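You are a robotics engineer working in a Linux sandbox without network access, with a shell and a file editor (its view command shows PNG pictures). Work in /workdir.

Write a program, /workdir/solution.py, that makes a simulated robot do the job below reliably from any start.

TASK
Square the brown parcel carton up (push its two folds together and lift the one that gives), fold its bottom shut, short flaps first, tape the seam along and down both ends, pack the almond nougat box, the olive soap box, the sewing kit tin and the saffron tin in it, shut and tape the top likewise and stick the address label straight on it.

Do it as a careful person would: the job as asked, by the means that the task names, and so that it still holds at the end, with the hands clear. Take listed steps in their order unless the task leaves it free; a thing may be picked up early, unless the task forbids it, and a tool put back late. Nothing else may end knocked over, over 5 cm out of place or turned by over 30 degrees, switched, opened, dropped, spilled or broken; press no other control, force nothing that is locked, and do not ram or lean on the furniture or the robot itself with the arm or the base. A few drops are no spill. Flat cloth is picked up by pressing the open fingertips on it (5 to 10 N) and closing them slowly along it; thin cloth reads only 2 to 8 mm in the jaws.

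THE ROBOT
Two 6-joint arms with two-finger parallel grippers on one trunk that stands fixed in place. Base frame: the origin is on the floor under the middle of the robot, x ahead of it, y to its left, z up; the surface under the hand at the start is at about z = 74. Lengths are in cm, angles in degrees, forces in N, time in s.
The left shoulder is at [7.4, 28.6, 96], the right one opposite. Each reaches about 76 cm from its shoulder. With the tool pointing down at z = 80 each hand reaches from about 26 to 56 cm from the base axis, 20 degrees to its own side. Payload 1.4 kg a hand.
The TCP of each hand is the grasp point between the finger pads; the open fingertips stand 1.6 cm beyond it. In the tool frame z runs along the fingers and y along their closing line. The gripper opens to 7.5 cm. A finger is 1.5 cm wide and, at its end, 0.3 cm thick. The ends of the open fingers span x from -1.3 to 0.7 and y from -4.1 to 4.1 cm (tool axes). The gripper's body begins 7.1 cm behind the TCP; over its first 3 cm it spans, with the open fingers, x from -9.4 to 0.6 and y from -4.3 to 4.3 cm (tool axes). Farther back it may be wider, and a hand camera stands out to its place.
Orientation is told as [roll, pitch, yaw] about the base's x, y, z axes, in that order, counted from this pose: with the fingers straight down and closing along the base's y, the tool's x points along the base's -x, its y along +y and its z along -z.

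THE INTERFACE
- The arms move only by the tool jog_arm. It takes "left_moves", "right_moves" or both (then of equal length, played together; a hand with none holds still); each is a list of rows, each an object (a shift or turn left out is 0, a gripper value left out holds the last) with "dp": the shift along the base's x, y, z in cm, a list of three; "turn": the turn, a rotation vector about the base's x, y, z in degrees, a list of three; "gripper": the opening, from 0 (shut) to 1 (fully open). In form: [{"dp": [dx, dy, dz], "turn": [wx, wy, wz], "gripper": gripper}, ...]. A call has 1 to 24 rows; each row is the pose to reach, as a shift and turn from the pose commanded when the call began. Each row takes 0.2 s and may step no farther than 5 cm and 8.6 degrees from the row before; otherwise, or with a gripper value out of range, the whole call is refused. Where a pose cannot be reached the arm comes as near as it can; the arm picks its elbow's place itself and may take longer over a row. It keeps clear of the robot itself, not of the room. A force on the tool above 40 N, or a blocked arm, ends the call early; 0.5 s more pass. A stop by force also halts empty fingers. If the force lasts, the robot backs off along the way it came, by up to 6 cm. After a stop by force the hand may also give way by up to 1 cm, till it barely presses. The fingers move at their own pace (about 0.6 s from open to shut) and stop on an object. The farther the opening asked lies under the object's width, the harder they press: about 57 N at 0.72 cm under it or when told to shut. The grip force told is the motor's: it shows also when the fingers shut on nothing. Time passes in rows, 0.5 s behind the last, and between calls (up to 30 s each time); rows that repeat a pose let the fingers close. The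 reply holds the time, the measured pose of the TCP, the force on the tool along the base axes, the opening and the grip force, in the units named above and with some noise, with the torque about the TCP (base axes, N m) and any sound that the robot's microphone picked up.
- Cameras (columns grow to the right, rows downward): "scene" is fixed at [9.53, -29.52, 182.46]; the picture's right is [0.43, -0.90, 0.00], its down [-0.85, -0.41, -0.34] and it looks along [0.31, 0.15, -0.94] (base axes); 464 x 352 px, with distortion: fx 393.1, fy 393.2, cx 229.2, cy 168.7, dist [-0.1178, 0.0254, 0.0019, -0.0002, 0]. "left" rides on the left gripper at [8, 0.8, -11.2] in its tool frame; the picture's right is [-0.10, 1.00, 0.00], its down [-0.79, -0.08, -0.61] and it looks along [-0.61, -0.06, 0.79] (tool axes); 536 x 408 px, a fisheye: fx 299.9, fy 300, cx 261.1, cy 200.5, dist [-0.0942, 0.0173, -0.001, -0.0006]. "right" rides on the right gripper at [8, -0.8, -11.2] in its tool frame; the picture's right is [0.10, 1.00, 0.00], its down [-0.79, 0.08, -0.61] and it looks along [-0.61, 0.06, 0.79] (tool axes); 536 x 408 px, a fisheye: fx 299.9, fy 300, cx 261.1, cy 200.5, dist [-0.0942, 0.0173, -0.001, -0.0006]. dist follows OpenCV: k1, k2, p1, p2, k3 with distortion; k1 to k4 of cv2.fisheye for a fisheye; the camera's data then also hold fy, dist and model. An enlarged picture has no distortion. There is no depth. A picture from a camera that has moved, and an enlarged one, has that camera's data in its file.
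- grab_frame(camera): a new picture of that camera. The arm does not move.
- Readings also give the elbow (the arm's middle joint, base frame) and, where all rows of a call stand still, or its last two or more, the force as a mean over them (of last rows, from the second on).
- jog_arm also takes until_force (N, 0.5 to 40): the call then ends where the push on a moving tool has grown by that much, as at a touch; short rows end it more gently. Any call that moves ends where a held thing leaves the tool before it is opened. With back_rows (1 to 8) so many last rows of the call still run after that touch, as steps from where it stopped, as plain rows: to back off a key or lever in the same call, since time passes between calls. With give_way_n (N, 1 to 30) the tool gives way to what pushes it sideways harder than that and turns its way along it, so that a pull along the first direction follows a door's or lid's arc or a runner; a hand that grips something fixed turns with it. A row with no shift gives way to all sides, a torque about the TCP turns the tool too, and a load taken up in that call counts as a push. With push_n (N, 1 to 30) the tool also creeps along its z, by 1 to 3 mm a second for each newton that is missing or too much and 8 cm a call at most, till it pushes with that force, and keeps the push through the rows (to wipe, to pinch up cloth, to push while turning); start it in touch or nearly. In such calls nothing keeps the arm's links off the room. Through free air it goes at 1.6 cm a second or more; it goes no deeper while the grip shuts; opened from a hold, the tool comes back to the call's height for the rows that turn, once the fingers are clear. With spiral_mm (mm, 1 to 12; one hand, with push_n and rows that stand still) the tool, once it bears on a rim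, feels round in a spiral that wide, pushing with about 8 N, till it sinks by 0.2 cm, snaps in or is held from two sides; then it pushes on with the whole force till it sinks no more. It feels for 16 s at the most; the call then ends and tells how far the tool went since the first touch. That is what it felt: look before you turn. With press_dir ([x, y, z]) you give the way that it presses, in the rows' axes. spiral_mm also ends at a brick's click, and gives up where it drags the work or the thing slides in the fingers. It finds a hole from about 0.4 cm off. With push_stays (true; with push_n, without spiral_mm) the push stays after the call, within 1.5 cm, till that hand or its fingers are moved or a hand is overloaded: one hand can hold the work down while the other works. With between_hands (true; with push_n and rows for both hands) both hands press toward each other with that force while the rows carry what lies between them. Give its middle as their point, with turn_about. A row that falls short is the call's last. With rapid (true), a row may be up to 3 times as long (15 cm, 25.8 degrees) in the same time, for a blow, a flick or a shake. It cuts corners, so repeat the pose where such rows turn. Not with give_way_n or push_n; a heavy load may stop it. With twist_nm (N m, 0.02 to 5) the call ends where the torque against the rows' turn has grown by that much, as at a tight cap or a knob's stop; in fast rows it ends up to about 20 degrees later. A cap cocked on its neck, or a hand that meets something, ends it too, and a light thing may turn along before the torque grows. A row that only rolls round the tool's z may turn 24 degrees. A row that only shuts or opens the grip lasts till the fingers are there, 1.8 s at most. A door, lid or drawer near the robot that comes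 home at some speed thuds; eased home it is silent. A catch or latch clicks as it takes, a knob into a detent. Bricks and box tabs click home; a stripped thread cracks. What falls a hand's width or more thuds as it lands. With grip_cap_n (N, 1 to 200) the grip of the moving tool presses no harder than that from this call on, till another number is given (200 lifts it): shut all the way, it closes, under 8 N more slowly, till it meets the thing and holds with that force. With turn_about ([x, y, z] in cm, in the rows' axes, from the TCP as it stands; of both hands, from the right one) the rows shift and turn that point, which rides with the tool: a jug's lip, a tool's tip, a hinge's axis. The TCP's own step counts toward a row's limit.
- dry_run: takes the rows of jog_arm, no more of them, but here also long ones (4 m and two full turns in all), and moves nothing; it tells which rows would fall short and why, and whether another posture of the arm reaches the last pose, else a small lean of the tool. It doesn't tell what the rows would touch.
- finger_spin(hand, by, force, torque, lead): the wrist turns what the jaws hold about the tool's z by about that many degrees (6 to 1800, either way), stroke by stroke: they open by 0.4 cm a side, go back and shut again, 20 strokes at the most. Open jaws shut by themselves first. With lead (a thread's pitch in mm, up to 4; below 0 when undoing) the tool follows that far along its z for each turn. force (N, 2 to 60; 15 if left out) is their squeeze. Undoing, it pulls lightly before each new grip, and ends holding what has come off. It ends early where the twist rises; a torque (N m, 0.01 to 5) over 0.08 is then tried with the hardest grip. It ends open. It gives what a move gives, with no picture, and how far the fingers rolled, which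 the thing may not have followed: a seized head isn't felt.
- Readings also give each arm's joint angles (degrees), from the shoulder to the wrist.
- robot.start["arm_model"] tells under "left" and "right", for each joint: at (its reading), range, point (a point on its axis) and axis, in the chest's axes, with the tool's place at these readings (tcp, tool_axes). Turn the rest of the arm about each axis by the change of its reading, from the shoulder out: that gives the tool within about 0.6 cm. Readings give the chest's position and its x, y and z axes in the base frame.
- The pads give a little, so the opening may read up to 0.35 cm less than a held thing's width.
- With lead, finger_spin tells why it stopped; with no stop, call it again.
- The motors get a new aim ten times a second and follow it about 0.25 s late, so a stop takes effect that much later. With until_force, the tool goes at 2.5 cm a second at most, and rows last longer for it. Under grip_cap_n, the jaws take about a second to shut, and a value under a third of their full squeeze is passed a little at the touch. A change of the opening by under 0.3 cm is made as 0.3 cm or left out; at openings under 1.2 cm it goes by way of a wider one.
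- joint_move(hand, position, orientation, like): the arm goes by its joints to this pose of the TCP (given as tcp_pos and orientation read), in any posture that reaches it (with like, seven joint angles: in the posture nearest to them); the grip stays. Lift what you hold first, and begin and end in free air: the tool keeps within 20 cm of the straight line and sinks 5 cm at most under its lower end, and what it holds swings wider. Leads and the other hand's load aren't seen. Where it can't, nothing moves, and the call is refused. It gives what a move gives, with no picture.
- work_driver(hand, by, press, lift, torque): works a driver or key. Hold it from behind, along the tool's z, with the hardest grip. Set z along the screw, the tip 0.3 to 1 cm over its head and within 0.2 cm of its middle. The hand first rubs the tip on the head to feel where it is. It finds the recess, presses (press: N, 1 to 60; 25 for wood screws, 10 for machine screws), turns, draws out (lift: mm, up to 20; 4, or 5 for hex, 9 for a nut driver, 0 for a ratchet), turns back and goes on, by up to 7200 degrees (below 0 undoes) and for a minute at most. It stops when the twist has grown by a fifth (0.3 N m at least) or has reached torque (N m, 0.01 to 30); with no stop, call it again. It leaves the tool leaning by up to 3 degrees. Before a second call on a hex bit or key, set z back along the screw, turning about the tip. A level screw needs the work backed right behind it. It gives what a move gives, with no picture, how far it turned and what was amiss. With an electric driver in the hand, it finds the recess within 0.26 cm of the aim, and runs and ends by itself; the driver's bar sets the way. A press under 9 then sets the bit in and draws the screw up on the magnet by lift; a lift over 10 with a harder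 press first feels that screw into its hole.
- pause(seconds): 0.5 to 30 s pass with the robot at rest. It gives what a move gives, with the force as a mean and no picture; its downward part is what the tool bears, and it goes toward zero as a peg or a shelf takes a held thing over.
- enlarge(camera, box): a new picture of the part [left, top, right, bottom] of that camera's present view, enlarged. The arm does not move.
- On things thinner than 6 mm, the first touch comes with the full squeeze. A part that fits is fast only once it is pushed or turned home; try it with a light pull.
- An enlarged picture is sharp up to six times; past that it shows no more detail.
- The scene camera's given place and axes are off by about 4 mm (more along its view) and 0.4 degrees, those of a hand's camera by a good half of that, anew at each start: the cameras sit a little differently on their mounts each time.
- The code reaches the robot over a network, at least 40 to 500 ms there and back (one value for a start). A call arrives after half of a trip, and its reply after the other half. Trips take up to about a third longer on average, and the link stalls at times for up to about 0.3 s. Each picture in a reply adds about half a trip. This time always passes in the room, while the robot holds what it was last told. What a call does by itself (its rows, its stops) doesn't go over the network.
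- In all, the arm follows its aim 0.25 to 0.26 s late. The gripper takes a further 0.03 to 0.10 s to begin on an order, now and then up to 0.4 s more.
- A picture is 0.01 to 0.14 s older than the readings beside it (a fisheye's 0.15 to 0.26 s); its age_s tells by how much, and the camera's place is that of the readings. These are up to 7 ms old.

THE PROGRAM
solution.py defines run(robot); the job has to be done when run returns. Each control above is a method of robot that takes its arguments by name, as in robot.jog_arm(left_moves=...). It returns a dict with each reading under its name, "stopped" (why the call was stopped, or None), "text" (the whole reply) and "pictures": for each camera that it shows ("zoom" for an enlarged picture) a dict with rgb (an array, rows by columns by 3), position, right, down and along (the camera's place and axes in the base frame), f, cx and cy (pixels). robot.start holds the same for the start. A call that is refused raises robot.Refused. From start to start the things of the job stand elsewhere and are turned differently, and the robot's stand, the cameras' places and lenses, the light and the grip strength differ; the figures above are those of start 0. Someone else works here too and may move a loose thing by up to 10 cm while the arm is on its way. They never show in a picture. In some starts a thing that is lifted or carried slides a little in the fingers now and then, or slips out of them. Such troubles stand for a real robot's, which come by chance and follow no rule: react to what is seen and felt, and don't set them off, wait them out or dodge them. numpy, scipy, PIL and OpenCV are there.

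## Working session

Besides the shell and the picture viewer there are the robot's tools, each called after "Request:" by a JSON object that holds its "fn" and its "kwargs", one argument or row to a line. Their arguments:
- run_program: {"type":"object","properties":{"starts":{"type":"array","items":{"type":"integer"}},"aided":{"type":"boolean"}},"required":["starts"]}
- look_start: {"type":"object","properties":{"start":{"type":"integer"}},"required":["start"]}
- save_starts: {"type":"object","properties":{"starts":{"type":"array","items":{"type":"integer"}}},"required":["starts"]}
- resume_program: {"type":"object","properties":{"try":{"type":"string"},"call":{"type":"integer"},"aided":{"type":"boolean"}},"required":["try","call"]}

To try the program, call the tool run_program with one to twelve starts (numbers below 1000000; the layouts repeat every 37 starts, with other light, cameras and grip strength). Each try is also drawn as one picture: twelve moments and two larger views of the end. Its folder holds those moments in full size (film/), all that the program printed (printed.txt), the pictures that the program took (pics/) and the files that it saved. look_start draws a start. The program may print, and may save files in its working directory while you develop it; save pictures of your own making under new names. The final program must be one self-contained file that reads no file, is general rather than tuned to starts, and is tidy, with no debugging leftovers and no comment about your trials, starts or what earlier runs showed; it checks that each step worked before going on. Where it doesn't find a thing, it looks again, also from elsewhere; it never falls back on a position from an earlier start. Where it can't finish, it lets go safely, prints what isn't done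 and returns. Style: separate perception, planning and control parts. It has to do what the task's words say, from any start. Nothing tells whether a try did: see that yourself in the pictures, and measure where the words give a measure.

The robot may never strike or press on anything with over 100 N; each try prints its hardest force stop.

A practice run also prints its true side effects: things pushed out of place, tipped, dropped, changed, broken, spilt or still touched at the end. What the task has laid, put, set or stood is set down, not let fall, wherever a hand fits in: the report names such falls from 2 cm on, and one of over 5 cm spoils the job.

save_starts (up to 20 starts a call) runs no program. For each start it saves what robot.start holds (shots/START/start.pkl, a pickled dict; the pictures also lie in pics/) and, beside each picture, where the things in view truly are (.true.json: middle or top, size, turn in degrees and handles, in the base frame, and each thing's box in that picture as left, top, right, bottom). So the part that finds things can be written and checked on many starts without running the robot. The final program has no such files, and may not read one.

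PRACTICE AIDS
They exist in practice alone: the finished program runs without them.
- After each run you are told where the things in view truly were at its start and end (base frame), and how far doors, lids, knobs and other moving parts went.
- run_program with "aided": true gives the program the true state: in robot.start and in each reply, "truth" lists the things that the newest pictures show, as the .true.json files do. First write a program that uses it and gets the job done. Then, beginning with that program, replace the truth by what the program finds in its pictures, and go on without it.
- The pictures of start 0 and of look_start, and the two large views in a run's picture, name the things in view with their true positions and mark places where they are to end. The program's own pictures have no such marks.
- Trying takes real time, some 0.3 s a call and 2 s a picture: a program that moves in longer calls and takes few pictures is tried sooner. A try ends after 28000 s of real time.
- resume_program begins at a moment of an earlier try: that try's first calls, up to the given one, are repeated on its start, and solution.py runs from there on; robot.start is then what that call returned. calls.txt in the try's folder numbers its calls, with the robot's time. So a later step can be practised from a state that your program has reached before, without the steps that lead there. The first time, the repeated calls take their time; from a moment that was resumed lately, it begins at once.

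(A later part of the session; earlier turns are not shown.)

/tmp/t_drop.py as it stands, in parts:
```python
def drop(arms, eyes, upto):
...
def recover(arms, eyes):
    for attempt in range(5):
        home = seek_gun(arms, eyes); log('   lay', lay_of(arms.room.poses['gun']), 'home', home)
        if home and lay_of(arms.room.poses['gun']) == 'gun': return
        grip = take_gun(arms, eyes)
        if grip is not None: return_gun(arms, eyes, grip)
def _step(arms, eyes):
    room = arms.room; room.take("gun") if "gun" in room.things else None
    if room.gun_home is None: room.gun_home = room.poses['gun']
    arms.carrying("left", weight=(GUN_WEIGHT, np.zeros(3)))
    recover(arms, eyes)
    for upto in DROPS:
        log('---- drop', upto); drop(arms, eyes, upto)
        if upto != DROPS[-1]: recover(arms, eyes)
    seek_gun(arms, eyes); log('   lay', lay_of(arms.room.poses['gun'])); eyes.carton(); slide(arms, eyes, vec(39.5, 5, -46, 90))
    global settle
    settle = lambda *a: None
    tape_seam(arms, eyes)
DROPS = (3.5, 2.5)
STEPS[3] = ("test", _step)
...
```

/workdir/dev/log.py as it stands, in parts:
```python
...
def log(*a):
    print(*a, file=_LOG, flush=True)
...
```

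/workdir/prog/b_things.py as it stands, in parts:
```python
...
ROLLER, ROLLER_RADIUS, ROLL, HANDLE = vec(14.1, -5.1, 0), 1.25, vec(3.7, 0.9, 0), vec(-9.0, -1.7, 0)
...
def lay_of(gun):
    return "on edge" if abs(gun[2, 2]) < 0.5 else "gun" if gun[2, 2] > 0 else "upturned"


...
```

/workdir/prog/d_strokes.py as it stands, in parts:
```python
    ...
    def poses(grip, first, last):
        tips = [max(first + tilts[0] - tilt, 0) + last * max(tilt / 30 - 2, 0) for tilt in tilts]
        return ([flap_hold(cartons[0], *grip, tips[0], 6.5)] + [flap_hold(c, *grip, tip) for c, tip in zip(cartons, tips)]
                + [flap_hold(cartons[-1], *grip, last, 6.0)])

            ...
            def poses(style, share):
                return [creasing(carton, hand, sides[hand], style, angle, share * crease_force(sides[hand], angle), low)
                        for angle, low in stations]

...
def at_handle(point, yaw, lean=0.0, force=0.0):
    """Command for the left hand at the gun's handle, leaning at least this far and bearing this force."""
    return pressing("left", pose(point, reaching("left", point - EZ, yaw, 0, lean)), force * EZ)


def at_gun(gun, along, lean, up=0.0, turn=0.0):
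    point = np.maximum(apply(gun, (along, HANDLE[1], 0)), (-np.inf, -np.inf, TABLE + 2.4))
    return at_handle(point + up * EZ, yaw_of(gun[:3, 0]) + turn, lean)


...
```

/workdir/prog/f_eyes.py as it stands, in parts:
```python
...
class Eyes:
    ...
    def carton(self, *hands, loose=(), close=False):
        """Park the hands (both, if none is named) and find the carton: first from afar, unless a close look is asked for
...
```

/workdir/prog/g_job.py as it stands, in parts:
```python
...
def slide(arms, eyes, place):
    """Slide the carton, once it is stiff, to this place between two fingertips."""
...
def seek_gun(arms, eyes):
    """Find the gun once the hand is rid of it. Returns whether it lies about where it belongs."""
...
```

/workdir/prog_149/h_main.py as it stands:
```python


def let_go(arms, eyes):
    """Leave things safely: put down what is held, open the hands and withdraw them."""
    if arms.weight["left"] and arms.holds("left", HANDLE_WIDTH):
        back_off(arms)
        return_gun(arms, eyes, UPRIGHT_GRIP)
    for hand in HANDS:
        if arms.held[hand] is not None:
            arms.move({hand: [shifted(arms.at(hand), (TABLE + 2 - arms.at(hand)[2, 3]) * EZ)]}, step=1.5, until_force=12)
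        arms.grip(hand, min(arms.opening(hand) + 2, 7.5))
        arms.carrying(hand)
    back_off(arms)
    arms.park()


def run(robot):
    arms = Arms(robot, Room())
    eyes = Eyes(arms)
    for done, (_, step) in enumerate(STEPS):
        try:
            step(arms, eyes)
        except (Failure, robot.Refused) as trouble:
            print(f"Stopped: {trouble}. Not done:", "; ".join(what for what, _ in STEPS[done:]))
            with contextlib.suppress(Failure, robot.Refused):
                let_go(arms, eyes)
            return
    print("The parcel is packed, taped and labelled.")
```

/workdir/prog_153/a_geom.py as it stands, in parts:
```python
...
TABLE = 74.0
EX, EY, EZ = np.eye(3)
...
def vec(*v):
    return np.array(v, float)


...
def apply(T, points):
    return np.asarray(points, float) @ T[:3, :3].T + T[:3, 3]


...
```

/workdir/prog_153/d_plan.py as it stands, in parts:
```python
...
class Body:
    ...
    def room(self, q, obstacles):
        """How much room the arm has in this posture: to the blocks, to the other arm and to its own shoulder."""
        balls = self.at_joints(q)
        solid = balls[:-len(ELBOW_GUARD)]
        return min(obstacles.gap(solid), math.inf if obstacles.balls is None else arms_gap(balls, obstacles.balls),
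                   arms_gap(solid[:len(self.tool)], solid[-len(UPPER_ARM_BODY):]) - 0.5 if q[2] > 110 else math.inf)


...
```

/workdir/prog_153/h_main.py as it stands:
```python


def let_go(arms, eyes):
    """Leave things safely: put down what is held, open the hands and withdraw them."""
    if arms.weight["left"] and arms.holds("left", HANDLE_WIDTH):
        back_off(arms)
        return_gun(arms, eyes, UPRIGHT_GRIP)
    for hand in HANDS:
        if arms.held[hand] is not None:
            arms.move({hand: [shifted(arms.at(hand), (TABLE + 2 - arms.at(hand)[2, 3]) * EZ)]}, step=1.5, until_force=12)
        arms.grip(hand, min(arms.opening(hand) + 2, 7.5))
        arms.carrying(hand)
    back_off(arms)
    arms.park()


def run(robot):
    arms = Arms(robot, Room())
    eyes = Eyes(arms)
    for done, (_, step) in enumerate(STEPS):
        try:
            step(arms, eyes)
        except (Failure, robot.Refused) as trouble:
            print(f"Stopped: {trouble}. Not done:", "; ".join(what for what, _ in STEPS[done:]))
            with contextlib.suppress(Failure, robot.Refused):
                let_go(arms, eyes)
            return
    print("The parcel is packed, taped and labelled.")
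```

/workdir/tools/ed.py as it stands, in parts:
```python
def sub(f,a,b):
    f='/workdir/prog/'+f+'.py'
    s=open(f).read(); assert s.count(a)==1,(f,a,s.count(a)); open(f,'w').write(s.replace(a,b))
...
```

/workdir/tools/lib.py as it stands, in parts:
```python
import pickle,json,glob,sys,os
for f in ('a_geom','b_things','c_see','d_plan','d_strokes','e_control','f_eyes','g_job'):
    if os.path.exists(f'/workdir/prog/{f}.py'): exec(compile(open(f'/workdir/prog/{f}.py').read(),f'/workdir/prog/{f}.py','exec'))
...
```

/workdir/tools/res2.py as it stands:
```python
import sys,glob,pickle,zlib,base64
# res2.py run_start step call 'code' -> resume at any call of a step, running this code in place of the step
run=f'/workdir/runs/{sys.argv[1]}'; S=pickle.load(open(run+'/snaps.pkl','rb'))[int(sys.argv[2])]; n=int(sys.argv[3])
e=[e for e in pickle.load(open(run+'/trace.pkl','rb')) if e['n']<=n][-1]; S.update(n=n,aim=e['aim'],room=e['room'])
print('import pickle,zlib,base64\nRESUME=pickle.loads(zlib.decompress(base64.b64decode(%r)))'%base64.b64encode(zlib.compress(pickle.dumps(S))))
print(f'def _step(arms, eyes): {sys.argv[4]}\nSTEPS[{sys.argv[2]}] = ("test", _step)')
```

View /workdir/v/m.png

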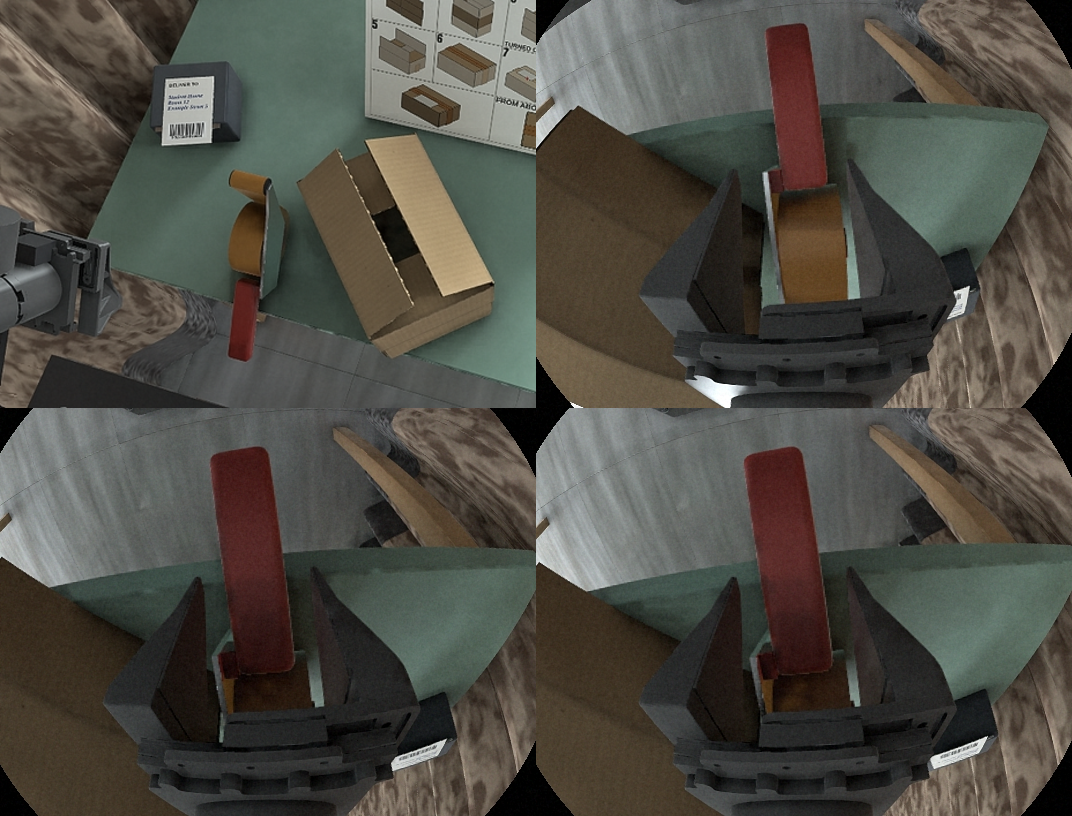

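```bash
cd /workdir; export OMP_NUM_THREADS=1 OPENBLAS_NUM_THREADS=1; cat > /tmp/e7.py <<'EOF'
exec(open('/workdir/tools/ed.py').read())
sub('d_strokes','''    point = np.maximum(apply(gun, (along, HANDLE[1], 0)), (-np.inf, -np.inf, TABLE + 2.4))
    return at_handle(point + up * EZ,''','''    """Command at the handle of the lying gun; never high, since a handle that overhangs the table may dip."""
    x, y, z = apply(gun, (along, HANDLE[1], 0))
    return at_handle(vec(x, y, np.clip(z, TABLE + 2.4, TABLE + 2.9) + up),''')
EOF
python3 /tmp/e7.py; sed -n '/^def at_gun/,/^def /p' prog/d_strokes.py; python3 - <<'EOF'
s=open('/tmp/t_drop.py').read()
a=s.index('    for upto in DROPS'); b=s.index('    global settle')
s=s[:a]+'''    for upto in DROPS:
        log('---- drop', upto); drop(arms, eyes, upto); seek_gun(arms, eyes)
        if lay_of(arms.room.poses['gun']) == 'on edge' or upto == DROPS[-1]: break
        recover(arms, eyes)
    eyes.carton(); slide(arms, eyes, vec(39.5, 5, -46, 90))
'''+s[b:].replace('(3.5, 2.5)','(2.5, 2.6, 2.4)')
open('/tmp/t_drop.py','w').write(s)
EOF
(python3 tools/res2.py 149_start28 3 165 pass; cat /tmp/t_drop.py) | ./build.sh dev/log.py
```

```text
def at_gun(gun, along, lean, up=0.0, turn=0.0):
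    """Command at the handle of the lying gun; never high, since a handle that overhangs the table may dip."""
    x, y, z = apply(gun, (along, HANDLE[1], 0))
    return at_handle(vec(x, y, np.clip(z, TABLE + 2.4, TABLE + 2.9) + up), yaw_of(gun[:3, 0]) + turn, lean)


def working_turn(gun):
```

Request:
{"fn": "resume_program", "kwargs": {
  "try": "149_start28",
  "call": 165,
  "aided": true
}}

```text
start 28: the program ran to its end; ended at 703 s after 79 calls; force stops 0; side effects: none; picture: runs/159_start28/film.png
truly, at the start (base frame, cm): almond nougat box middle [48.8, -41.1, 75.3], turned 76.0 degrees; brown parcel carton inside top [41.5, 2.6, 82.8], turned -87.0 degrees; olive soap box middle [38.5, -30.3, 75.7], turned -84.0 degrees; sewing kit tin middle [56.1, -31.6, 75.2], turned -85.0 degrees; saffron tin middle [64.6, -41.2, 75.2], turned 179.0 degrees; address label middle [56.8, 42.1, 81.5], turned -70.0 degrees; brown parcel carton left bottom flap middle [36.8, 5.8, 74.9], turned to 0.0 degrees (shut 90.0, open 0.0); brown parcel carton front bottom flap middle [36.6, 2.3, 74.2], turned to 0.0 degrees (shut 90.0, open 0.0); drawer front panel middle [43.3, -70.0, 77.6], turned -90.0 degrees; brown parcel carton left wall middle [45.8, 6.4, 74.9], turned to 2.0 degrees (shut 90.0, open 0.0); softener insert middle [47.5, -53.6, 75.9], turned -87.0 degrees; brown parcel carton left top flap middle [54.8, 6.9, 74.9], turned to 0.0 degrees (shut 90.0, open 0.0); brown parcel carton back bottom flap middle [37.6, -14.7, 75.2], turned to 0.0 degrees (shut 90.0, open 0.0); brown parcel carton front top flap middle [55.4, 3.4, 74.2], turned to 0.0 degrees (shut 90.0, open 0.0); liquid detergent gate middle [60.0, -54.0, 76.8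], turned -85.0 degrees; brown parcel carton back wall middle [47.0, -14.1, 75.2], turned to 178.0 degrees (shut 90.0, open 0.0)
truly, at the end (base frame, cm): brown parcel carton middle [41.5, 7.7, 87.6], turned -142.0 degrees; almond nougat box middle [48.8, -41.1, 75.3], turned 76.0 degrees; brown parcel carton inside top [46.8, 0.9, 92.1], turned -142.0 degrees; olive soap box middle [38.5, -30.3, 75.7], turned -84.0 degrees; sewing kit tin middle [56.1, -31.6, 75.2], turned -85.0 degrees; saffron tin middle [64.6, -41.2, 75.2], turned 179.0 degrees; address label middle [56.8, 42.1, 81.5], turned -70.0 degrees; brown parcel carton front top flap middle [41.4, 7.8, 78.3], turned to -2.0 degrees (shut 90.0, open 0.0); red tape gun middle [44.3, 19.3, 76.9], turned 40.0 degrees; brown parcel carton front bottom flap middle [43.6, 5.0, 95.3], turned to 53.2 degrees (shut 90.0, open 0.0); brown parcel carton right bottom flap middle [40.5, -4.3, 91.7], turned to 98.9 degrees (shut 90.0, open 0.0); brown parcel carton right wall middle [37.1, -6.9, 87.6], turned to 88.0 degrees (shut 90.0, open 0.0); brown parcel carton right top flap middle [37.0, -6.8, 78.7], turned to -0.0 degrees (shut 90.0, open 0.0); brown parcel carton left bottom flap middle [52.7, 5.7, 92.2], turned to 91.5 degrees (shut 90.0, open 0.0); brown parcel carton back bottom flap middle [49.6, -3.6, 95.3], turned to 53.1 degrees (shut 90.0, open 0.0); brown parcel carton back wall middle [51.8, -6.3, 87.6], turned to 92.0 degrees (shut 90.0, open 0.0)
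truly, parts that move: brown parcel carton left bottom flap turns from 90 (shut) to 0 (open) degrees: 0 at the start, 0 to 91.6 on the way, 91.5 at the end; brown parcel carton front bottom flap turns from 90 (shut) to 0 (open) degrees: 0 at the start, 0 to 74 on the way, 53.2 at the end; brown parcel carton left wall turns from 90 (shut) to 0 (open) degrees: 2 at the start, 2 to 88.1 on the way, 87.9 at the end; brown parcel carton left top flap turns from 90 (shut) to 0 (open) degrees: 0 at the start, 0 to 0 on the way, -0 at the end; brown parcel carton back bottom flap turns from 90 (shut) to 0 (open) degrees: 0 at the start, 0 to 53.2 on the way, 53.1 at the end; brown parcel carton front top flap turns from 90 (shut) to 0 (open) degrees: 0 at the start, -3.5 to 0.4 on the way, -2 at the end; brown parcel carton back wall turns from 90 (shut) to 0 (open) degrees: 178 at the start, 92 to 178 on the way, 92 at the end; brown parcel carton right bottom flap turns from 90 (shut) to 0 (open) degrees: 99 at the start, 98.9 to 99 on the way, 98.9 at the end
FAILED test Failure('the gun does not come into the hand')
```

```bash
cd /workdir; sed -n '/drop 2.5/,$p' runs/159_start28/log.txt | grep -v close_look | cut -c1-190
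```

```text
---- drop 2.5
  [217] find gun [44.0, 20.1] 30 err [0.4, -0.1, 0.0] -1
  [218] find gun [44.0, 20.1] 30 err [0.4, -0.1, 0.0] -1
   lay gun home False
FAILED 243 Failure('the gun does not come into the hand') pick:2574 < swing_gun:2630 < take_gun:2658 < recover:3047 < _step:3057 < run:3245
```

```bash
cd /workdir; ls; ls prog; wc -l prog/*.py; cat build.sh; sed -n '/^def take_gun/,/^def /p' prog/g_job.py
```

```text
__pycache__
build.sh
data
dev
mk.sh
mont.py
pics
prog
prog_149
prog_153
res.py
runs
shots
solution.py
src
start0
tools
v
a_geom.py
b_things.py
bounds
c_see.py
d_plan.py
d_strokes.py
e_control.py
f_eyes.py
g_job.py
h_main.py
   213 prog/a_geom.py
   143 prog/b_things.py
   583 prog/c_see.py
   205 prog/d_plan.py
   618 prog/d_strokes.py
   172 prog/e_control.py
   269 prog/f_eyes.py
   796 prog/g_job.py
    28 prog/h_main.py
  3027 total
#!/bin/bash
# build.sh [extra dev files...] ; stdin is put before the dev files
cd /workdir; cat prog/[a-h]_*.py - "$@" > solution.py; python3 -m py_compile solution.py
def take_gun(arms, eyes):
    """Get the gun to hang from the left hand, nose down, and clamp it. Returns the grip, or None if it takes another go."""
    arms.park("right")
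    if lay_of(arms.room.poses["gun"]) == "on edge":
        return tip_gun(arms, eyes)
    place = plan_gun_turn(arms.room)
    if place is not None:
        return turn_gun(arms, eyes, place)
    if working_turn(arms.room.poses["gun"]):
        lift_gun(arms, eyes, UPRIGHT_GRIP[0, 3], 180, 30, [0, 20, 40])
        arms.travel({"left": pose((54, 27, 116), down(0, 118))})
        arms.grip("left", 0, 15, hold=5)
    else:
        swing_gun(arms, eyes)
    arms.grip("left", 0, 200, hold=3)
    if not arms.holds("left", HANDLE_WIDTH):
        return None
    grip = eyes.gun_grip(UPRIGHT_GRIP, 5)
    arms.carrying("left", placed(inv(grip), GUN_BODY), (GUN_WEIGHT, apply(inv(grip), GUN_MIDDLE)))
    if eyes.gun_hangs(grip):
        return grip
    return_gun(arms, eyes, grip)
    return None


def return_gun(arms, eyes, grip):
```

```bash
cd /workdir; grep -n '^def \|^class ' prog/g_job.py prog/h_main.py; cat dev/log.py | head -120
```

```text
prog/g_job.py:11:def pop(arms, eyes, place, firmness):
prog/g_job.py:49:def press_over(arms, left, first, seconds):
prog/g_job.py:57:def square_up(arms, eyes):
prog/g_job.py:94:def carry(arms, place):
prog/g_job.py:118:def stand_at(arms, eyes, place, leeway=1.0):
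prog/g_job.py:129:def swing_over(arms, aside):
prog/g_job.py:149:def lay_down(arms, eyes):
prog/g_job.py:158:def slide(arms, eyes, place):
prog/g_job.py:170:def settle(arms, eyes, leeway):
prog/g_job.py:182:def slide_round(arms, eyes, yaw, leeway):
prog/g_job.py:200:class Folding:
prog/g_job.py:242:def fold_long_flaps(arms, eyes):
prog/g_job.py:254:def twist(arms, hand, side, last, deeper=0.0):
prog/g_job.py:272:def twist_in(arms, eyes, hand, side, last):
prog/g_job.py:286:def start_short_flaps(arms, eyes):
prog/g_job.py:297:def fold_bottom(arms, eyes):
prog/g_job.py:315:def fold_top(arms, eyes):
prog/g_job.py:339:def hover(arms, eyes, hand, name, plan):
prog/g_job.py:356:def pick(arms, eyes, hand, name, plan, width, force):
prog/g_job.py:374:def make_room(arms, eyes):
prog/g_job.py:389:def lift_gun(arms, eyes, along, turn, height, droops):
prog/g_job.py:399:def tip_gun(arms, eyes):
prog/g_job.py:411:def turn_gun(arms, eyes, place):
prog/g_job.py:424:def swing_gun(arms, eyes):
prog/g_job.py:442:def take_gun(arms, eyes):
prog/g_job.py:467:def return_gun(arms, eyes, grip):
prog/g_job.py:501:class Taping:
prog/g_job.py:620:def seek_gun(arms, eyes):
prog/g_job.py:629:def use_gun(arms, eyes, grip):
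prog/g_job.py:643:def tape_seam(arms, eyes):
prog/g_job.py:658:def tidy_gun(arms, eyes):
prog/g_job.py:673:def back_off(arms):
prog/g_job.py:684:def turn_over(arms, eyes):
prog/g_job.py:691:def draw_near(arms, eyes, name):
prog/g_job.py:704:def pack(arms, eyes, name):
prog/g_job.py:730:def aim_label(arms, eyes, place, hold):
prog/g_job.py:737:def take_label(arms, eyes):
prog/g_job.py:760:def lay_label(arms, place, aim, hold, force):
prog/g_job.py:774:def stick_label(arms, eyes):
prog/h_main.py:3:def let_go(arms, eyes):
prog/h_main.py:17:def run(robot):


# ---- development only: logging, truth, resuming ----
import pickle, traceback, time as _time
np.set_printoptions(suppress=True, linewidth=200, precision=2)
_LOG = open('log.txt', 'w')
def log(*a):
    print(*a, file=_LOG, flush=True)
def room_state(r):
    c = r.carton
    return dict(things=dict(r.things), poses=dict(r.poses), gun_home=r.gun_home, gun_fell=r.gun_fell, near_edge=r.near_edge, carton=None if c is None else (c.place.copy(), dict(c.upper), c.lower, c.skew))
def set_room(r, s):
    r.things, r.poses, r.near_edge = dict(s['things']), dict(s['poses']), s['near_edge']
    r.gun_home = s.get('gun_home'); r.gun_fell = s.get('gun_fell', False)
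    r.carton = None if s['carton'] is None else Carton(*s['carton'])
def phase():
    st = [f.name for f in traceback.extract_stack()]
    return '/'.join([f for f in st if f not in ('<module>', 'call', 'play', 'move', 'grip', '<lambda>', 'run', '__init__', 'phase', '_run_module_as_main', 'outer', 'rep_carton', '<listcomp>', '_run_code')][-2:])
_Arms = Arms
class Arms(_Arms):
    def __init__(self, robot, room):
        super().__init__(robot, room)
        self.heard = []; self.n = 0; self.views = []; self.pics = []; self.trace = []
        self.T = {}; self.merge()
    def force(self, hand):
        return vec(*self.state[hand + "_ft_force"])
    def merge(self):
        self.T.update(self.truth())
    def call(self, name, **k):
        r = super().call(name, **k); self.n += 1
        self.heard += [sound.strip() for sound in (r.get("heard") or "").split(",") if sound.strip()]
        if r.get('pictures'): self.pics.append((self.n, list(r['pictures'])[0]))
        if r.get('heard') and r['heard'].replace('rip', '').strip(', '): log('  HEARD', self.n, phase(), r['heard'])
        if r.get('stopped'): log('  STOP', self.n, phase(), r['stopped'][:110])
        for key in r:
            if 'out of reach' in key: log('  SHORT', self.n, phase(), key[:5], r[key][:110])
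        return r
    def play(self, rows, grip=None, **o):
        s = super().play(rows, grip, **o)
        self.trace.append(dict(n=self.n, phase=phase(), t=self.state['time_s'], aim=dict(self.aim), at={h: self.at(h) for h in HANDS}, F={h: self.force(h) for h in HANDS},
                               opening={h: self.opening(h) for h in HANDS}, heard=list(self.heard), room=room_state(self.room), held=dict(self.held), weight=dict(self.weight)))
        return s
    def truth(self):
        return {t["name"].replace("brown parcel carton ", ""): t for t in self.state.get("truth", [])}
    def record(self, tag, **ctx):
        self.views.append(dict(tag=tag, n=self.n, pics=self.pics, truth=self.truth(), at={h: self.at(h) for h in HANDS}, opening={h: self.opening(h) for h in HANDS}, room=room_state(self.room), **ctx))
        self.pics = []
    def dump(self):
        pickle.dump(self.views, open('views.pkl', 'wb')); pickle.dump(self.trace, open('trace.pkl', 'wb'))
_route = route
def route(body, A, B, obstacles):
    nodes, lack = _route(body, A, B, obstacles)
    if lack > 1.0: log('  route lacks', body.hand, phase(), round(lack, 1), len(nodes))
    return nodes, lack

def true_carton(T, old):
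    """(place, corner, upper angles, lower angles) from the truth."""
    walls = [t for k, t in T.items() if k.endswith('wall')]
    F = [(k, vec(*t['pivot']), vec(*t['axis']), t['now']) for k, t in T.items() if k.endswith('flap')]
    if not F: return old.place, 90, {}, {}, -1, 0
    if walls: ax = vec(*walls[0]['axis'])
    else: ax = old.T[:3, 2]
    tilt = math.degrees(math.asin(min(1, abs(ax[2]))))
    model = Carton((*old.place[:3], 90 if tilt > 45 else 0), old.upper, old.lower)
    for it in range(3):
        pairs = []
        for k, p, a, now in F:
            short = k.split()[0] in ('left', 'right')
            c = [(np.linalg.norm(model.flap_frame(s, 0, e)[:3, 3] - p), s, e) for s in (('left', 'right') if short else ('near', 'far')) for e in (1, -1)]
            _, s, e = min(c); pairs.append((s, e, p, a, now))
        if tilt > 45: dy = np.mean([wrap(yaw_of(a) - yaw_of(model.flap_frame(s, 0, e)[:3, 1]), 180) for s, e, p, a, now in pairs])
        else: dy = wrap(yaw_of(ax) - model.yaw, 180)
        model = model.moved(model.place + (0, 0, dy, 0))
        d = np.mean([p - model.flap_frame(s, 0, e)[:3, 3] for s, e, p, a, now in pairs], axis=0)
        model = model.moved(model.place + (d[0], d[1], 0, 0))
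    w = (T.get('left wall') or T.get('right wall') or {}).get('now', 90)
    if tilt < 45 and 'inside' in T and not old.lower:
        c = T['inside']; p = np.r_[c['top'][:2], 0] + 4.5 * heading(model.yaw) - 8.6 * cosd(w) * heading(model.yaw + 90)
        if np.linalg.norm(p[:2] - model.place[:2]) < 3: model = model.moved((*p[:2], model.yaw, 0))
    return model.place, w, {s: round(now) for s, e, p, a, now in pairs if e == 1}, {s: round(now) for s, e, p, a, now in pairs if e == -1}, round(tilt), round(d[2], 1)
def true_gun(T, Y):
    t = T['red tape gun']; c = vec(*t['centre']); m = vec(*t['handles'][0]); d = c - m
    n = unit(np.cross(d, Y)); X = rot(n, -math.degrees(math.atan2(1.7, 9.4))) @ unit(d)
    return pose(c, np.column_stack([X, np.cross(n, X), n]))
def true_pose(T, name):
    if name == 'flat':
        c = T['inside']; yaw = c['yaw'] + 90
        return level(*(np.r_[c['top'][:2], 74] + 4.5 * heading(yaw) - 8.5 * heading(yaw + 90)), wrap(yaw, 180))
    t = T[{'gun': 'red tape gun', 'label': 'address label'}.get(name, name)]
    return level(*t['centre'], t['yaw'] + 90 * (name == 'label'))
def rollrep(a, tag, grip=None):
    a.look('scene'); T = a.truth(); s = ''; a.pics.pop()
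    tc = true_carton(T, a.room.carton); C = a.room.carton if tc is None else a.room.carton.moved(tc[0])
    if 'red tape gun' in T:
        G = inv(C.T) @ true_gun(T, a.at('left')[:3, 1]); r = apply(G, ROLLER)
        s = f's {-r[1]:.1f} n {r[0]:.1f} z {r[2] - TOP:.1f} g {math.degrees(math.asin(G[1, 0])):.0f} side {math.degrees(math.asin(G[0, 0])):.0f}'
    if grip is not None:
        G = inv(a.room.carton.T) @ a.at('left') @ inv(grip); r = apply(G, ROLLER)
        s += f' | read s {-r[1]:.1f} n {r[0]:.1f} z {r[2] - TOP:.1f} g {math.degrees(math.asin(G[1, 0])):.0f} side {math.degrees(math.asin(G[0, 0])):.0f}'
    log(f'  [{a.n}]', tag, s, '| box', None if tc is None else np.round(tc[0] - a.room.carton.place, 1)[:3], None if tc is None else [tc[2].get(k) for k in ('near', 'far')], *a.heard)
if globals().get('ROLLREP', False):
    _roll = Taping.roll
    def roll(self, stations, **o):
        r = _roll(self, stations, **o); rollrep(self.arms, str(tuple(round(float(v), 1) for v in stations[-1])), self.grip); return r
    Taping.roll = roll

CAL = []; _cal = calibrate_arms
def calibrate_arms(views, flat):
    r = _cal(views, flat); CAL.append((len(r[-1]), round(float(np.median(r[-1])), 2))); return r
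def r1(v): return np.round(np.asarray(v, float), 1).tolist()
def off_true(a, name, T):
    try: t = true_pose(a.truth(), name)
    except KeyError: return 'no truth'
    return f'err {r1((T - t)[:3, 3])} {wrap(yaw_of(T[:3, 0]) - yaw_of(t[:3, 0]), 360 if name == "gun" else 180):.0f}'
def watch(method, report):
    inner = getattr(Eyes, method)
    def outer(self, *args, **k):
        a = self.arms; before = dict(room=room_state(a.room), mounts=dict(self.mounts), bias=dict(BIAS), greys=dict(self.greys)); t0 = _time.process_time(); result = 'RAISED'
        try:
            result = inner(self, *args, **k); return result
```

```bash
cd /workdir; sed -n 150,198p prog/g_job.py; sed -n 336,500p prog/g_job.py; sed -n 618,690p prog/g_job.py; cat prog/h_main.py
```

```text
    for aside in (5.0, 4.5, 5.5, 5.0):
        swing_over(arms, aside)
        if not eyes.bottom_up(eyes.carton()) and arms.room.carton.lower:
            return
        settle(arms, eyes, 1.5)
    raise Failure("the carton does not swing over")


def slide(arms, eyes, place):
    """Slide the carton, once it is stiff, to this place between two fingertips."""
    room = arms.room
    stations = [(apply(carton.T, (0, 0, 1.5)), carton) for carton in glide(room.carton, place, 5)]
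    hold, way = plan_end_holds(room, stations[::2]), [(middle, carton.yaw) for middle, carton in stations]
    arms.travel(hold(*way[0], 0, 3), grip=dict.fromkeys(HANDS, 0))
    arms.move(together([hold(*way[0], 0)] + [hold(*station, 9) for station in way]), step=1.2, turn=3, hold=2, grip_cap_n=200)
    arms.move(together([hold(*way[-1], 0), hold(*way[-1], 0, 3)]), step=1.2, turn=3)
    room.carton = room.carton.moved(place)
    eyes.carton()


def settle(arms, eyes, leeway):
    """Slide the carton back to the work spot if it has strayed and has less room where it is."""
    room = arms.room
    spot, spares = work_spot(room, room.carton.lower), Workplace(room, room.carton.lower).spares
    for attempt in range(2):
        astray = room.carton.place - spot
        cramped = min(spares(room.carton.place)) < min(*spares(spot), 1.0) - leeway / 2
        if max(np.hypot(*astray[:2]), abs(astray[2]) / 2.5) < (1 + attempt / 2) * leeway * (1 if cramped else 2.5):
            return
        slide(arms, eyes, spot)


def slide_round(arms, eyes, yaw, leeway):
    """Slide the carton round till it is turned by about this much. It lags a little behind the fingertips."""
    room = arms.room
    for attempt in range(2):
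        x, y, now, tilt = room.carton.place
        if abs(now - yaw) > leeway:
            slide(arms, eyes, free_place(room, room.carton.moved((x, y, yaw, tilt)), 4) + (0, 0, 5 * np.sign(yaw - now), 0))


# --------------------------------------------------------------------------------------
# Folding
# --------------------------------------------------------------------------------------

SHORT_FLAPS, LONG_FLAPS = dict(left="left", right="right"), dict(left="near", right="far")
OUTSIDE, SPREAD, TWISTED, SPRING_BACK = -27, -28, 50, 0.6
SHORT_REST, LONG_REST = 95, 53  # the angles to which folded flaps spring back

# Taping
# --------------------------------------------------------------------------------------

def hover(arms, eyes, hand, name, plan):
    """Bring a hand over a thing and look at it, from there or else from afar, till the thing is where it was thought to be."""
    confirmed = False
    for attempt in range(6):
        (above, at, opening), expected = plan(), arms.room.poses[name]
        arms.travel({hand: above}, grip={hand: opening})
        seen = eyes.close_look(hand, name)
        if seen is None and confirmed:
            return above, at, opening
        if seen is None:
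            arms.park()
            confirmed = np.less(apart(expected, eyes.find(name)), (1.5, 8)).all()
        elif np.less(apart(expected, seen), (1.5, 8)).all():
            return seen @ inv(expected) @ above, seen @ inv(expected) @ at, opening
    raise Failure(f"the {name} does not stay in sight")


def pick(arms, eyes, hand, name, plan, width, force):
    """Close a hand on a thing, which may be moved up to the last. Returns the poses above it and at it."""
    for attempt in range(5):
        above, at, opening = hover(arms, eyes, hand, name, plan)
        expected = arms.room.poses[name]
        arms.move({hand: [above, at]}, step=1.5, hold=2, until_force=20)
        seen = eyes.close_look(hand, name)
        slack = (opening - width) / 2 + 0.3
        if arms.at(hand)[2, 3] < at[2, 3] + 0.9 and (seen is None or np.less(apart(expected, seen), (1 + slack, 14)).all()):
            arms.grip(hand, 0, force, hold=5)
            if arms.holds(hand, width):
                arms.room.put(name, expected)
                return above, at
            arms.grip(hand, opening)
        arms.move({hand: [above]})
    raise Failure(f"the {name} does not come into the hand")


def make_room(arms, eyes):
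    """Slide the gun aside a little if it lies too near to where the carton will stand."""
    room, shift = arms.room, plan_gun_shift(arms.room)
    if shift is None:
        return
    first = room.poses["gun"]
    above, at = pick(arms, eyes, "left", "gun", lambda: plan_gun_hold(room, -7), HANDLE_WIDTH, 40)
    shift = shift * (apart(first, room.poses["gun"])[0] < 2)
    arms.move({"left": [shifted(at, shift)]}, step=0.7, hold=2)
    arms.grip("left", 5.5)
    arms.move({"left": [shifted(above, shift)]})
    room.put("gun", shifted(room.poses["gun"], shift))
    eyes.close_look("left", "gun")


def lift_gun(arms, eyes, along, turn, height, droops):
    """Lift the gun as it lies, in the hardest grip, and allow for its drooping by these angles. Returns the grip."""
    at = pick(arms, eyes, "left", "gun", lambda: plan_gun_hold(arms.room, along, turn), HANDLE_WIDTH, 200)[1]
    grip = inv(arms.room.take("gun")) @ at
    arms.carrying("left", np.vstack([placed(pose(R=rot(EY, -droop)) @ inv(grip), WHOLE_GUN) for droop in droops]),
                  (GUN_WEIGHT, apply(inv(grip), GUN_MIDDLE)))
    arms.move({"left": [arms.bearing("left", within_reach("left", shifted(at, up * EZ), 4)) for up in (5, height)]}, step=1.5)
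    return grip


def tip_gun(arms, eyes):
    """Slide the gun that has come to stand on edge to a free place and tip it over onto its side plate."""
    room = arms.room
    turn = 180 * (reach("left", at_gun(room.poses["gun"], -7, 0)) < 0)
    at = pick(arms, eyes, "left", "gun", lambda: plan_gun_hold(room, -7, turn, 0 if turn else 16), HANDLE_HEIGHT, 200)[1]
    place, (*way, back) = plan_gun_tipping(room, inv(room.take("gun")) @ at, turn)
    arms.move({"left": way}, step=1.0, turn=4.0, hold=2)
    arms.grip("left", 6.5)
    arms.move({"left": [back]}, step=1.0)
    room.put("gun", place)


def turn_gun(arms, eyes, place):
    """Lay the fallen gun down at this place, holding it the other way round than for work."""
    if arms.room.gun_home is None:
        arms.room.gun_home = place
    at = place @ lift_gun(arms, eyes, -8.5, 180 - working_turn(place), 7, [0])
    arms.travel({"left": shifted(at, 7 * EZ)})
    if arms.holds("left", HANDLE_WIDTH):
        arms.move({"left": [arms.bearing("left", shifted(at, EZ)), at]}, step=1.0, hold=2)
        arms.grip("left", 5.5)
        arms.move({"left": [shifted(at, 7 * EZ)]})
        arms.room.put("gun", place)


def swing_gun(arms, eyes):
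    """Take the gun lightly by the end of its handle and let it swing down as the hand tips up."""
    room = arms.room
    at = pick(arms, eyes, "left", "gun", lambda: plan_gun_hold(room, SWING_HOLD), HANDLE_WIDTH, 15)[1]
    lay, first_lean = room.take("gun"), math.degrees(math.asin(np.hypot(*at[:2, 2])))
    if room.gun_home is None or (apart(lay, room.gun_home)[0] > 5 and not room.gun_fell):
        room.gun_home = lay
    first, last = vec(*at[:2, 3], yaw_of(lay[:3, 0])), vec(54, apply(room.gun_home, HANDLE)[1], yaw_of(room.gun_home[:3, 0]))
    way = []
    for share, z, lean, force in ((0, 82, 0, 2), (0.1, 91, 10, 2), (0.3, 99, 30, 3), (0.5, 106, 55, 4), (0.8, 111, 90, 4), (1, 116, 118, 4)):
        x, y, yaw = first + (share, share, min(1.6 * share, 1)) * (last - first)
        way.append(at_handle(vec(x, y, z), yaw, max(lean, first_lean), force))
    arms.move({"left": way[:3]}, step=1.5, turn=4)
    arms.carrying("left", weight=(GUN_WEIGHT, np.zeros(3)))
    if arms.holds("left", HANDLE_WIDTH) and arms.move({"left": way[3:]}, step=1.5, turn=4, hold=3):
        arms.move({"left": way[-1:]}, step=1.5, turn=4, hold=3)


def take_gun(arms, eyes):
    """Get the gun to hang from the left hand, nose down, and clamp it. Returns the grip, or None if it takes another go."""
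    arms.park("right")
    if lay_of(arms.room.poses["gun"]) == "on edge":
        return tip_gun(arms, eyes)
    place = plan_gun_turn(arms.room)
    if place is not None:
        return turn_gun(arms, eyes, place)
    if working_turn(arms.room.poses["gun"]):
        lift_gun(arms, eyes, UPRIGHT_GRIP[0, 3], 180, 30, [0, 20, 40])
        arms.travel({"left": pose((54, 27, 116), down(0, 118))})
        arms.grip("left", 0, 15, hold=5)
    else:
        swing_gun(arms, eyes)
    arms.grip("left", 0, 200, hold=3)
    if not arms.holds("left", HANDLE_WIDTH):
        return None
    grip = eyes.gun_grip(UPRIGHT_GRIP, 5)
    arms.carrying("left", placed(inv(grip), GUN_BODY), (GUN_WEIGHT, apply(inv(grip), GUN_MIDDLE)))
    if eyes.gun_hangs(grip):
        return grip
    return_gun(arms, eyes, grip)
    return None


def return_gun(arms, eyes, grip):
    """Let the gun swing part of the way back in the fingers, stand its nose on the table and lay it down."""
    home = shifted(arms.room.gun_home, (-0.7, 0.7, 0))  # the nose skids a little as the gun comes down
    yaw, nose = yaw_of(home[:3, 0]), apply(home, (15.3, 0, -GUN_HEIGHT / 2))
    y = apply(home, HANDLE)[1]

    def hanging(x, z, lean):
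        return at_handle(vec(x, y, z), yaw, lean, GUN_WEIGHT)

    def lowering(tilt, lean, force, up=0.0):
        return at_handle(apply(turn_about(nose, home[:3, 1], tilt), handle) + up * EZ, yaw, lean, force)

    arms.travel({"left": pose((52, y, 114), down(yaw, 95))})
    arms.carrying("left")
    arms.grip("left", 0, 15, hold=3)
    arms.move({"left": [hanging(48, 108, 60)]}, step=1.5, turn=4, hold=0)
    for force in (15, 11, 8):
        arms.move({"left": [hanging(45, 106, 28)]}, step=1.5, turn=4, hold=3, grip={"left": 0}, grip_cap_n=force)
        arms.grip("left", 0, 200, hold=3)
        if not arms.holds("left", HANDLE_WIDTH):
            return
        grip = eyes.gun_grip(pose(grip[:3, 3], rot(EY, 38)), 14)
        bend = 180 - rotvec(grip[:3, :3])[1]
        if bend < 144:
            break
    handle, tilt = apply(home, (grip[0, 3] - 0.5, HANDLE[1], 0)), np.clip(bend - 74, 60, 70)
    arms.move({"left": [lowering(tilt, bend - tilt, 6, 5), lowering(tilt, bend - tilt, 1)]}, step=1.5, turn=4, hold=2)
    arms.move({"left": [lowering(54, bend - tilt - 10, -1), lowering(45, 45, -1)]}, step=1.5, turn=4, grip={"left": 0}, grip_cap_n=force + 1)
    arms.move({"left": [lowering(tilt, lean, 0) for tilt, lean in ((35, 24), (25, 8), (12, 0), (0, 0))]}, step=1.5, turn=4, hold=2)
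    arms.grip("left", 5.5)
    arms.move({"left": [at_handle(handle + 8 * EZ, yaw)]})
    arms.room.put("gun", arms.room.gun_home)




def seek_gun(arms, eyes):
    """Find the gun once the hand is rid of it. Returns whether it lies about where it belongs."""
    room = arms.room
    arms.carrying("left")
    arms.park()
    room.gun_fell = np.greater(apart(eyes.find("gun"), room.gun_home), (5, 25)).any()
    return not room.gun_fell


def use_gun(arms, eyes, grip):
    """Run the gun along the seam and put it back. Returns whether the tape lies as it should."""
    taping = Taping(arms, eyes, grip)
    try:
        taping.run()
    except Failure as trouble:
        print("Taping broke off:", trouble)
    taping.withdraw()
    if arms.holds("left", HANDLE_WIDTH):
        return_gun(arms, eyes, taping.grip)
    arms.carrying("left")
    return eyes.taped()


def tape_seam(arms, eyes):
    runs = 0
    for attempt in range(9):
        grip = take_gun(arms, eyes)
        runs += grip is not None
        if grip is not None and use_gun(arms, eyes, grip):
            return tidy_gun(arms, eyes)
        if runs == 4:
            break
        seek_gun(arms, eyes)
        eyes.carton()
        settle(arms, eyes, 1.0)
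    raise Failure("the tape does not cover the seam")


def tidy_gun(arms, eyes):
    """If the gun has slipped on its way back, take it up again and put it in its place."""
    try:
        for attempt in range(4):
            if seek_gun(arms, eyes):
                return
            grip = take_gun(arms, eyes)
            if grip is not None:
                return_gun(arms, eyes, grip)
        seek_gun(arms, eyes)
    except Failure as trouble:
        print("The tape gun is not back in its place:", trouble)
        let_go(arms, eyes)


def back_off(arms):
    """Lift both hands from whatever they touch."""
    for hand in HANDS[::-1]:
        arms.move({hand: [arms.bearing(hand, shifted(arms.at(hand), up * EZ)) for up in (0, 8)]}, step=1.5)
    arms.park("right")


# --------------------------------------------------------------------------------------
# Packing and labelling
# --------------------------------------------------------------------------------------

def turn_over(arms, eyes):
    lay_down(arms, eyes)
    slide_round(arms, eyes, -22, 14)
    stand_at(arms, eyes, work_spot(arms.room, 90), 6)
    settle(arms, eyes, 1.0)




def let_go(arms, eyes):
    """Leave things safely: put down what is held, open the hands and withdraw them."""
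    if arms.weight["left"] and arms.holds("left", HANDLE_WIDTH):
        back_off(arms)
        return_gun(arms, eyes, UPRIGHT_GRIP)
    for hand in HANDS:
        if arms.held[hand] is not None:
            arms.move({hand: [shifted(arms.at(hand), (TABLE + 2 - arms.at(hand)[2, 3]) * EZ)]}, step=1.5, until_force=12)
        arms.grip(hand, min(arms.opening(hand) + 2, 7.5))
        arms.carrying(hand)
    back_off(arms)
    arms.park()


def run(robot):
    arms = Arms(robot, Room())
    eyes = Eyes(arms)
    for done, (_, step) in enumerate(STEPS):
        try:
            step(arms, eyes)
        except (Failure, robot.Refused) as trouble:
            print(f"Stopped: {trouble}. Not done:", "; ".join(what for what, _ in STEPS[done:]))
            with contextlib.suppress(Failure, robot.Refused):
                let_go(arms, eyes)
            return
    print("The parcel is packed, taped and labelled.")
```

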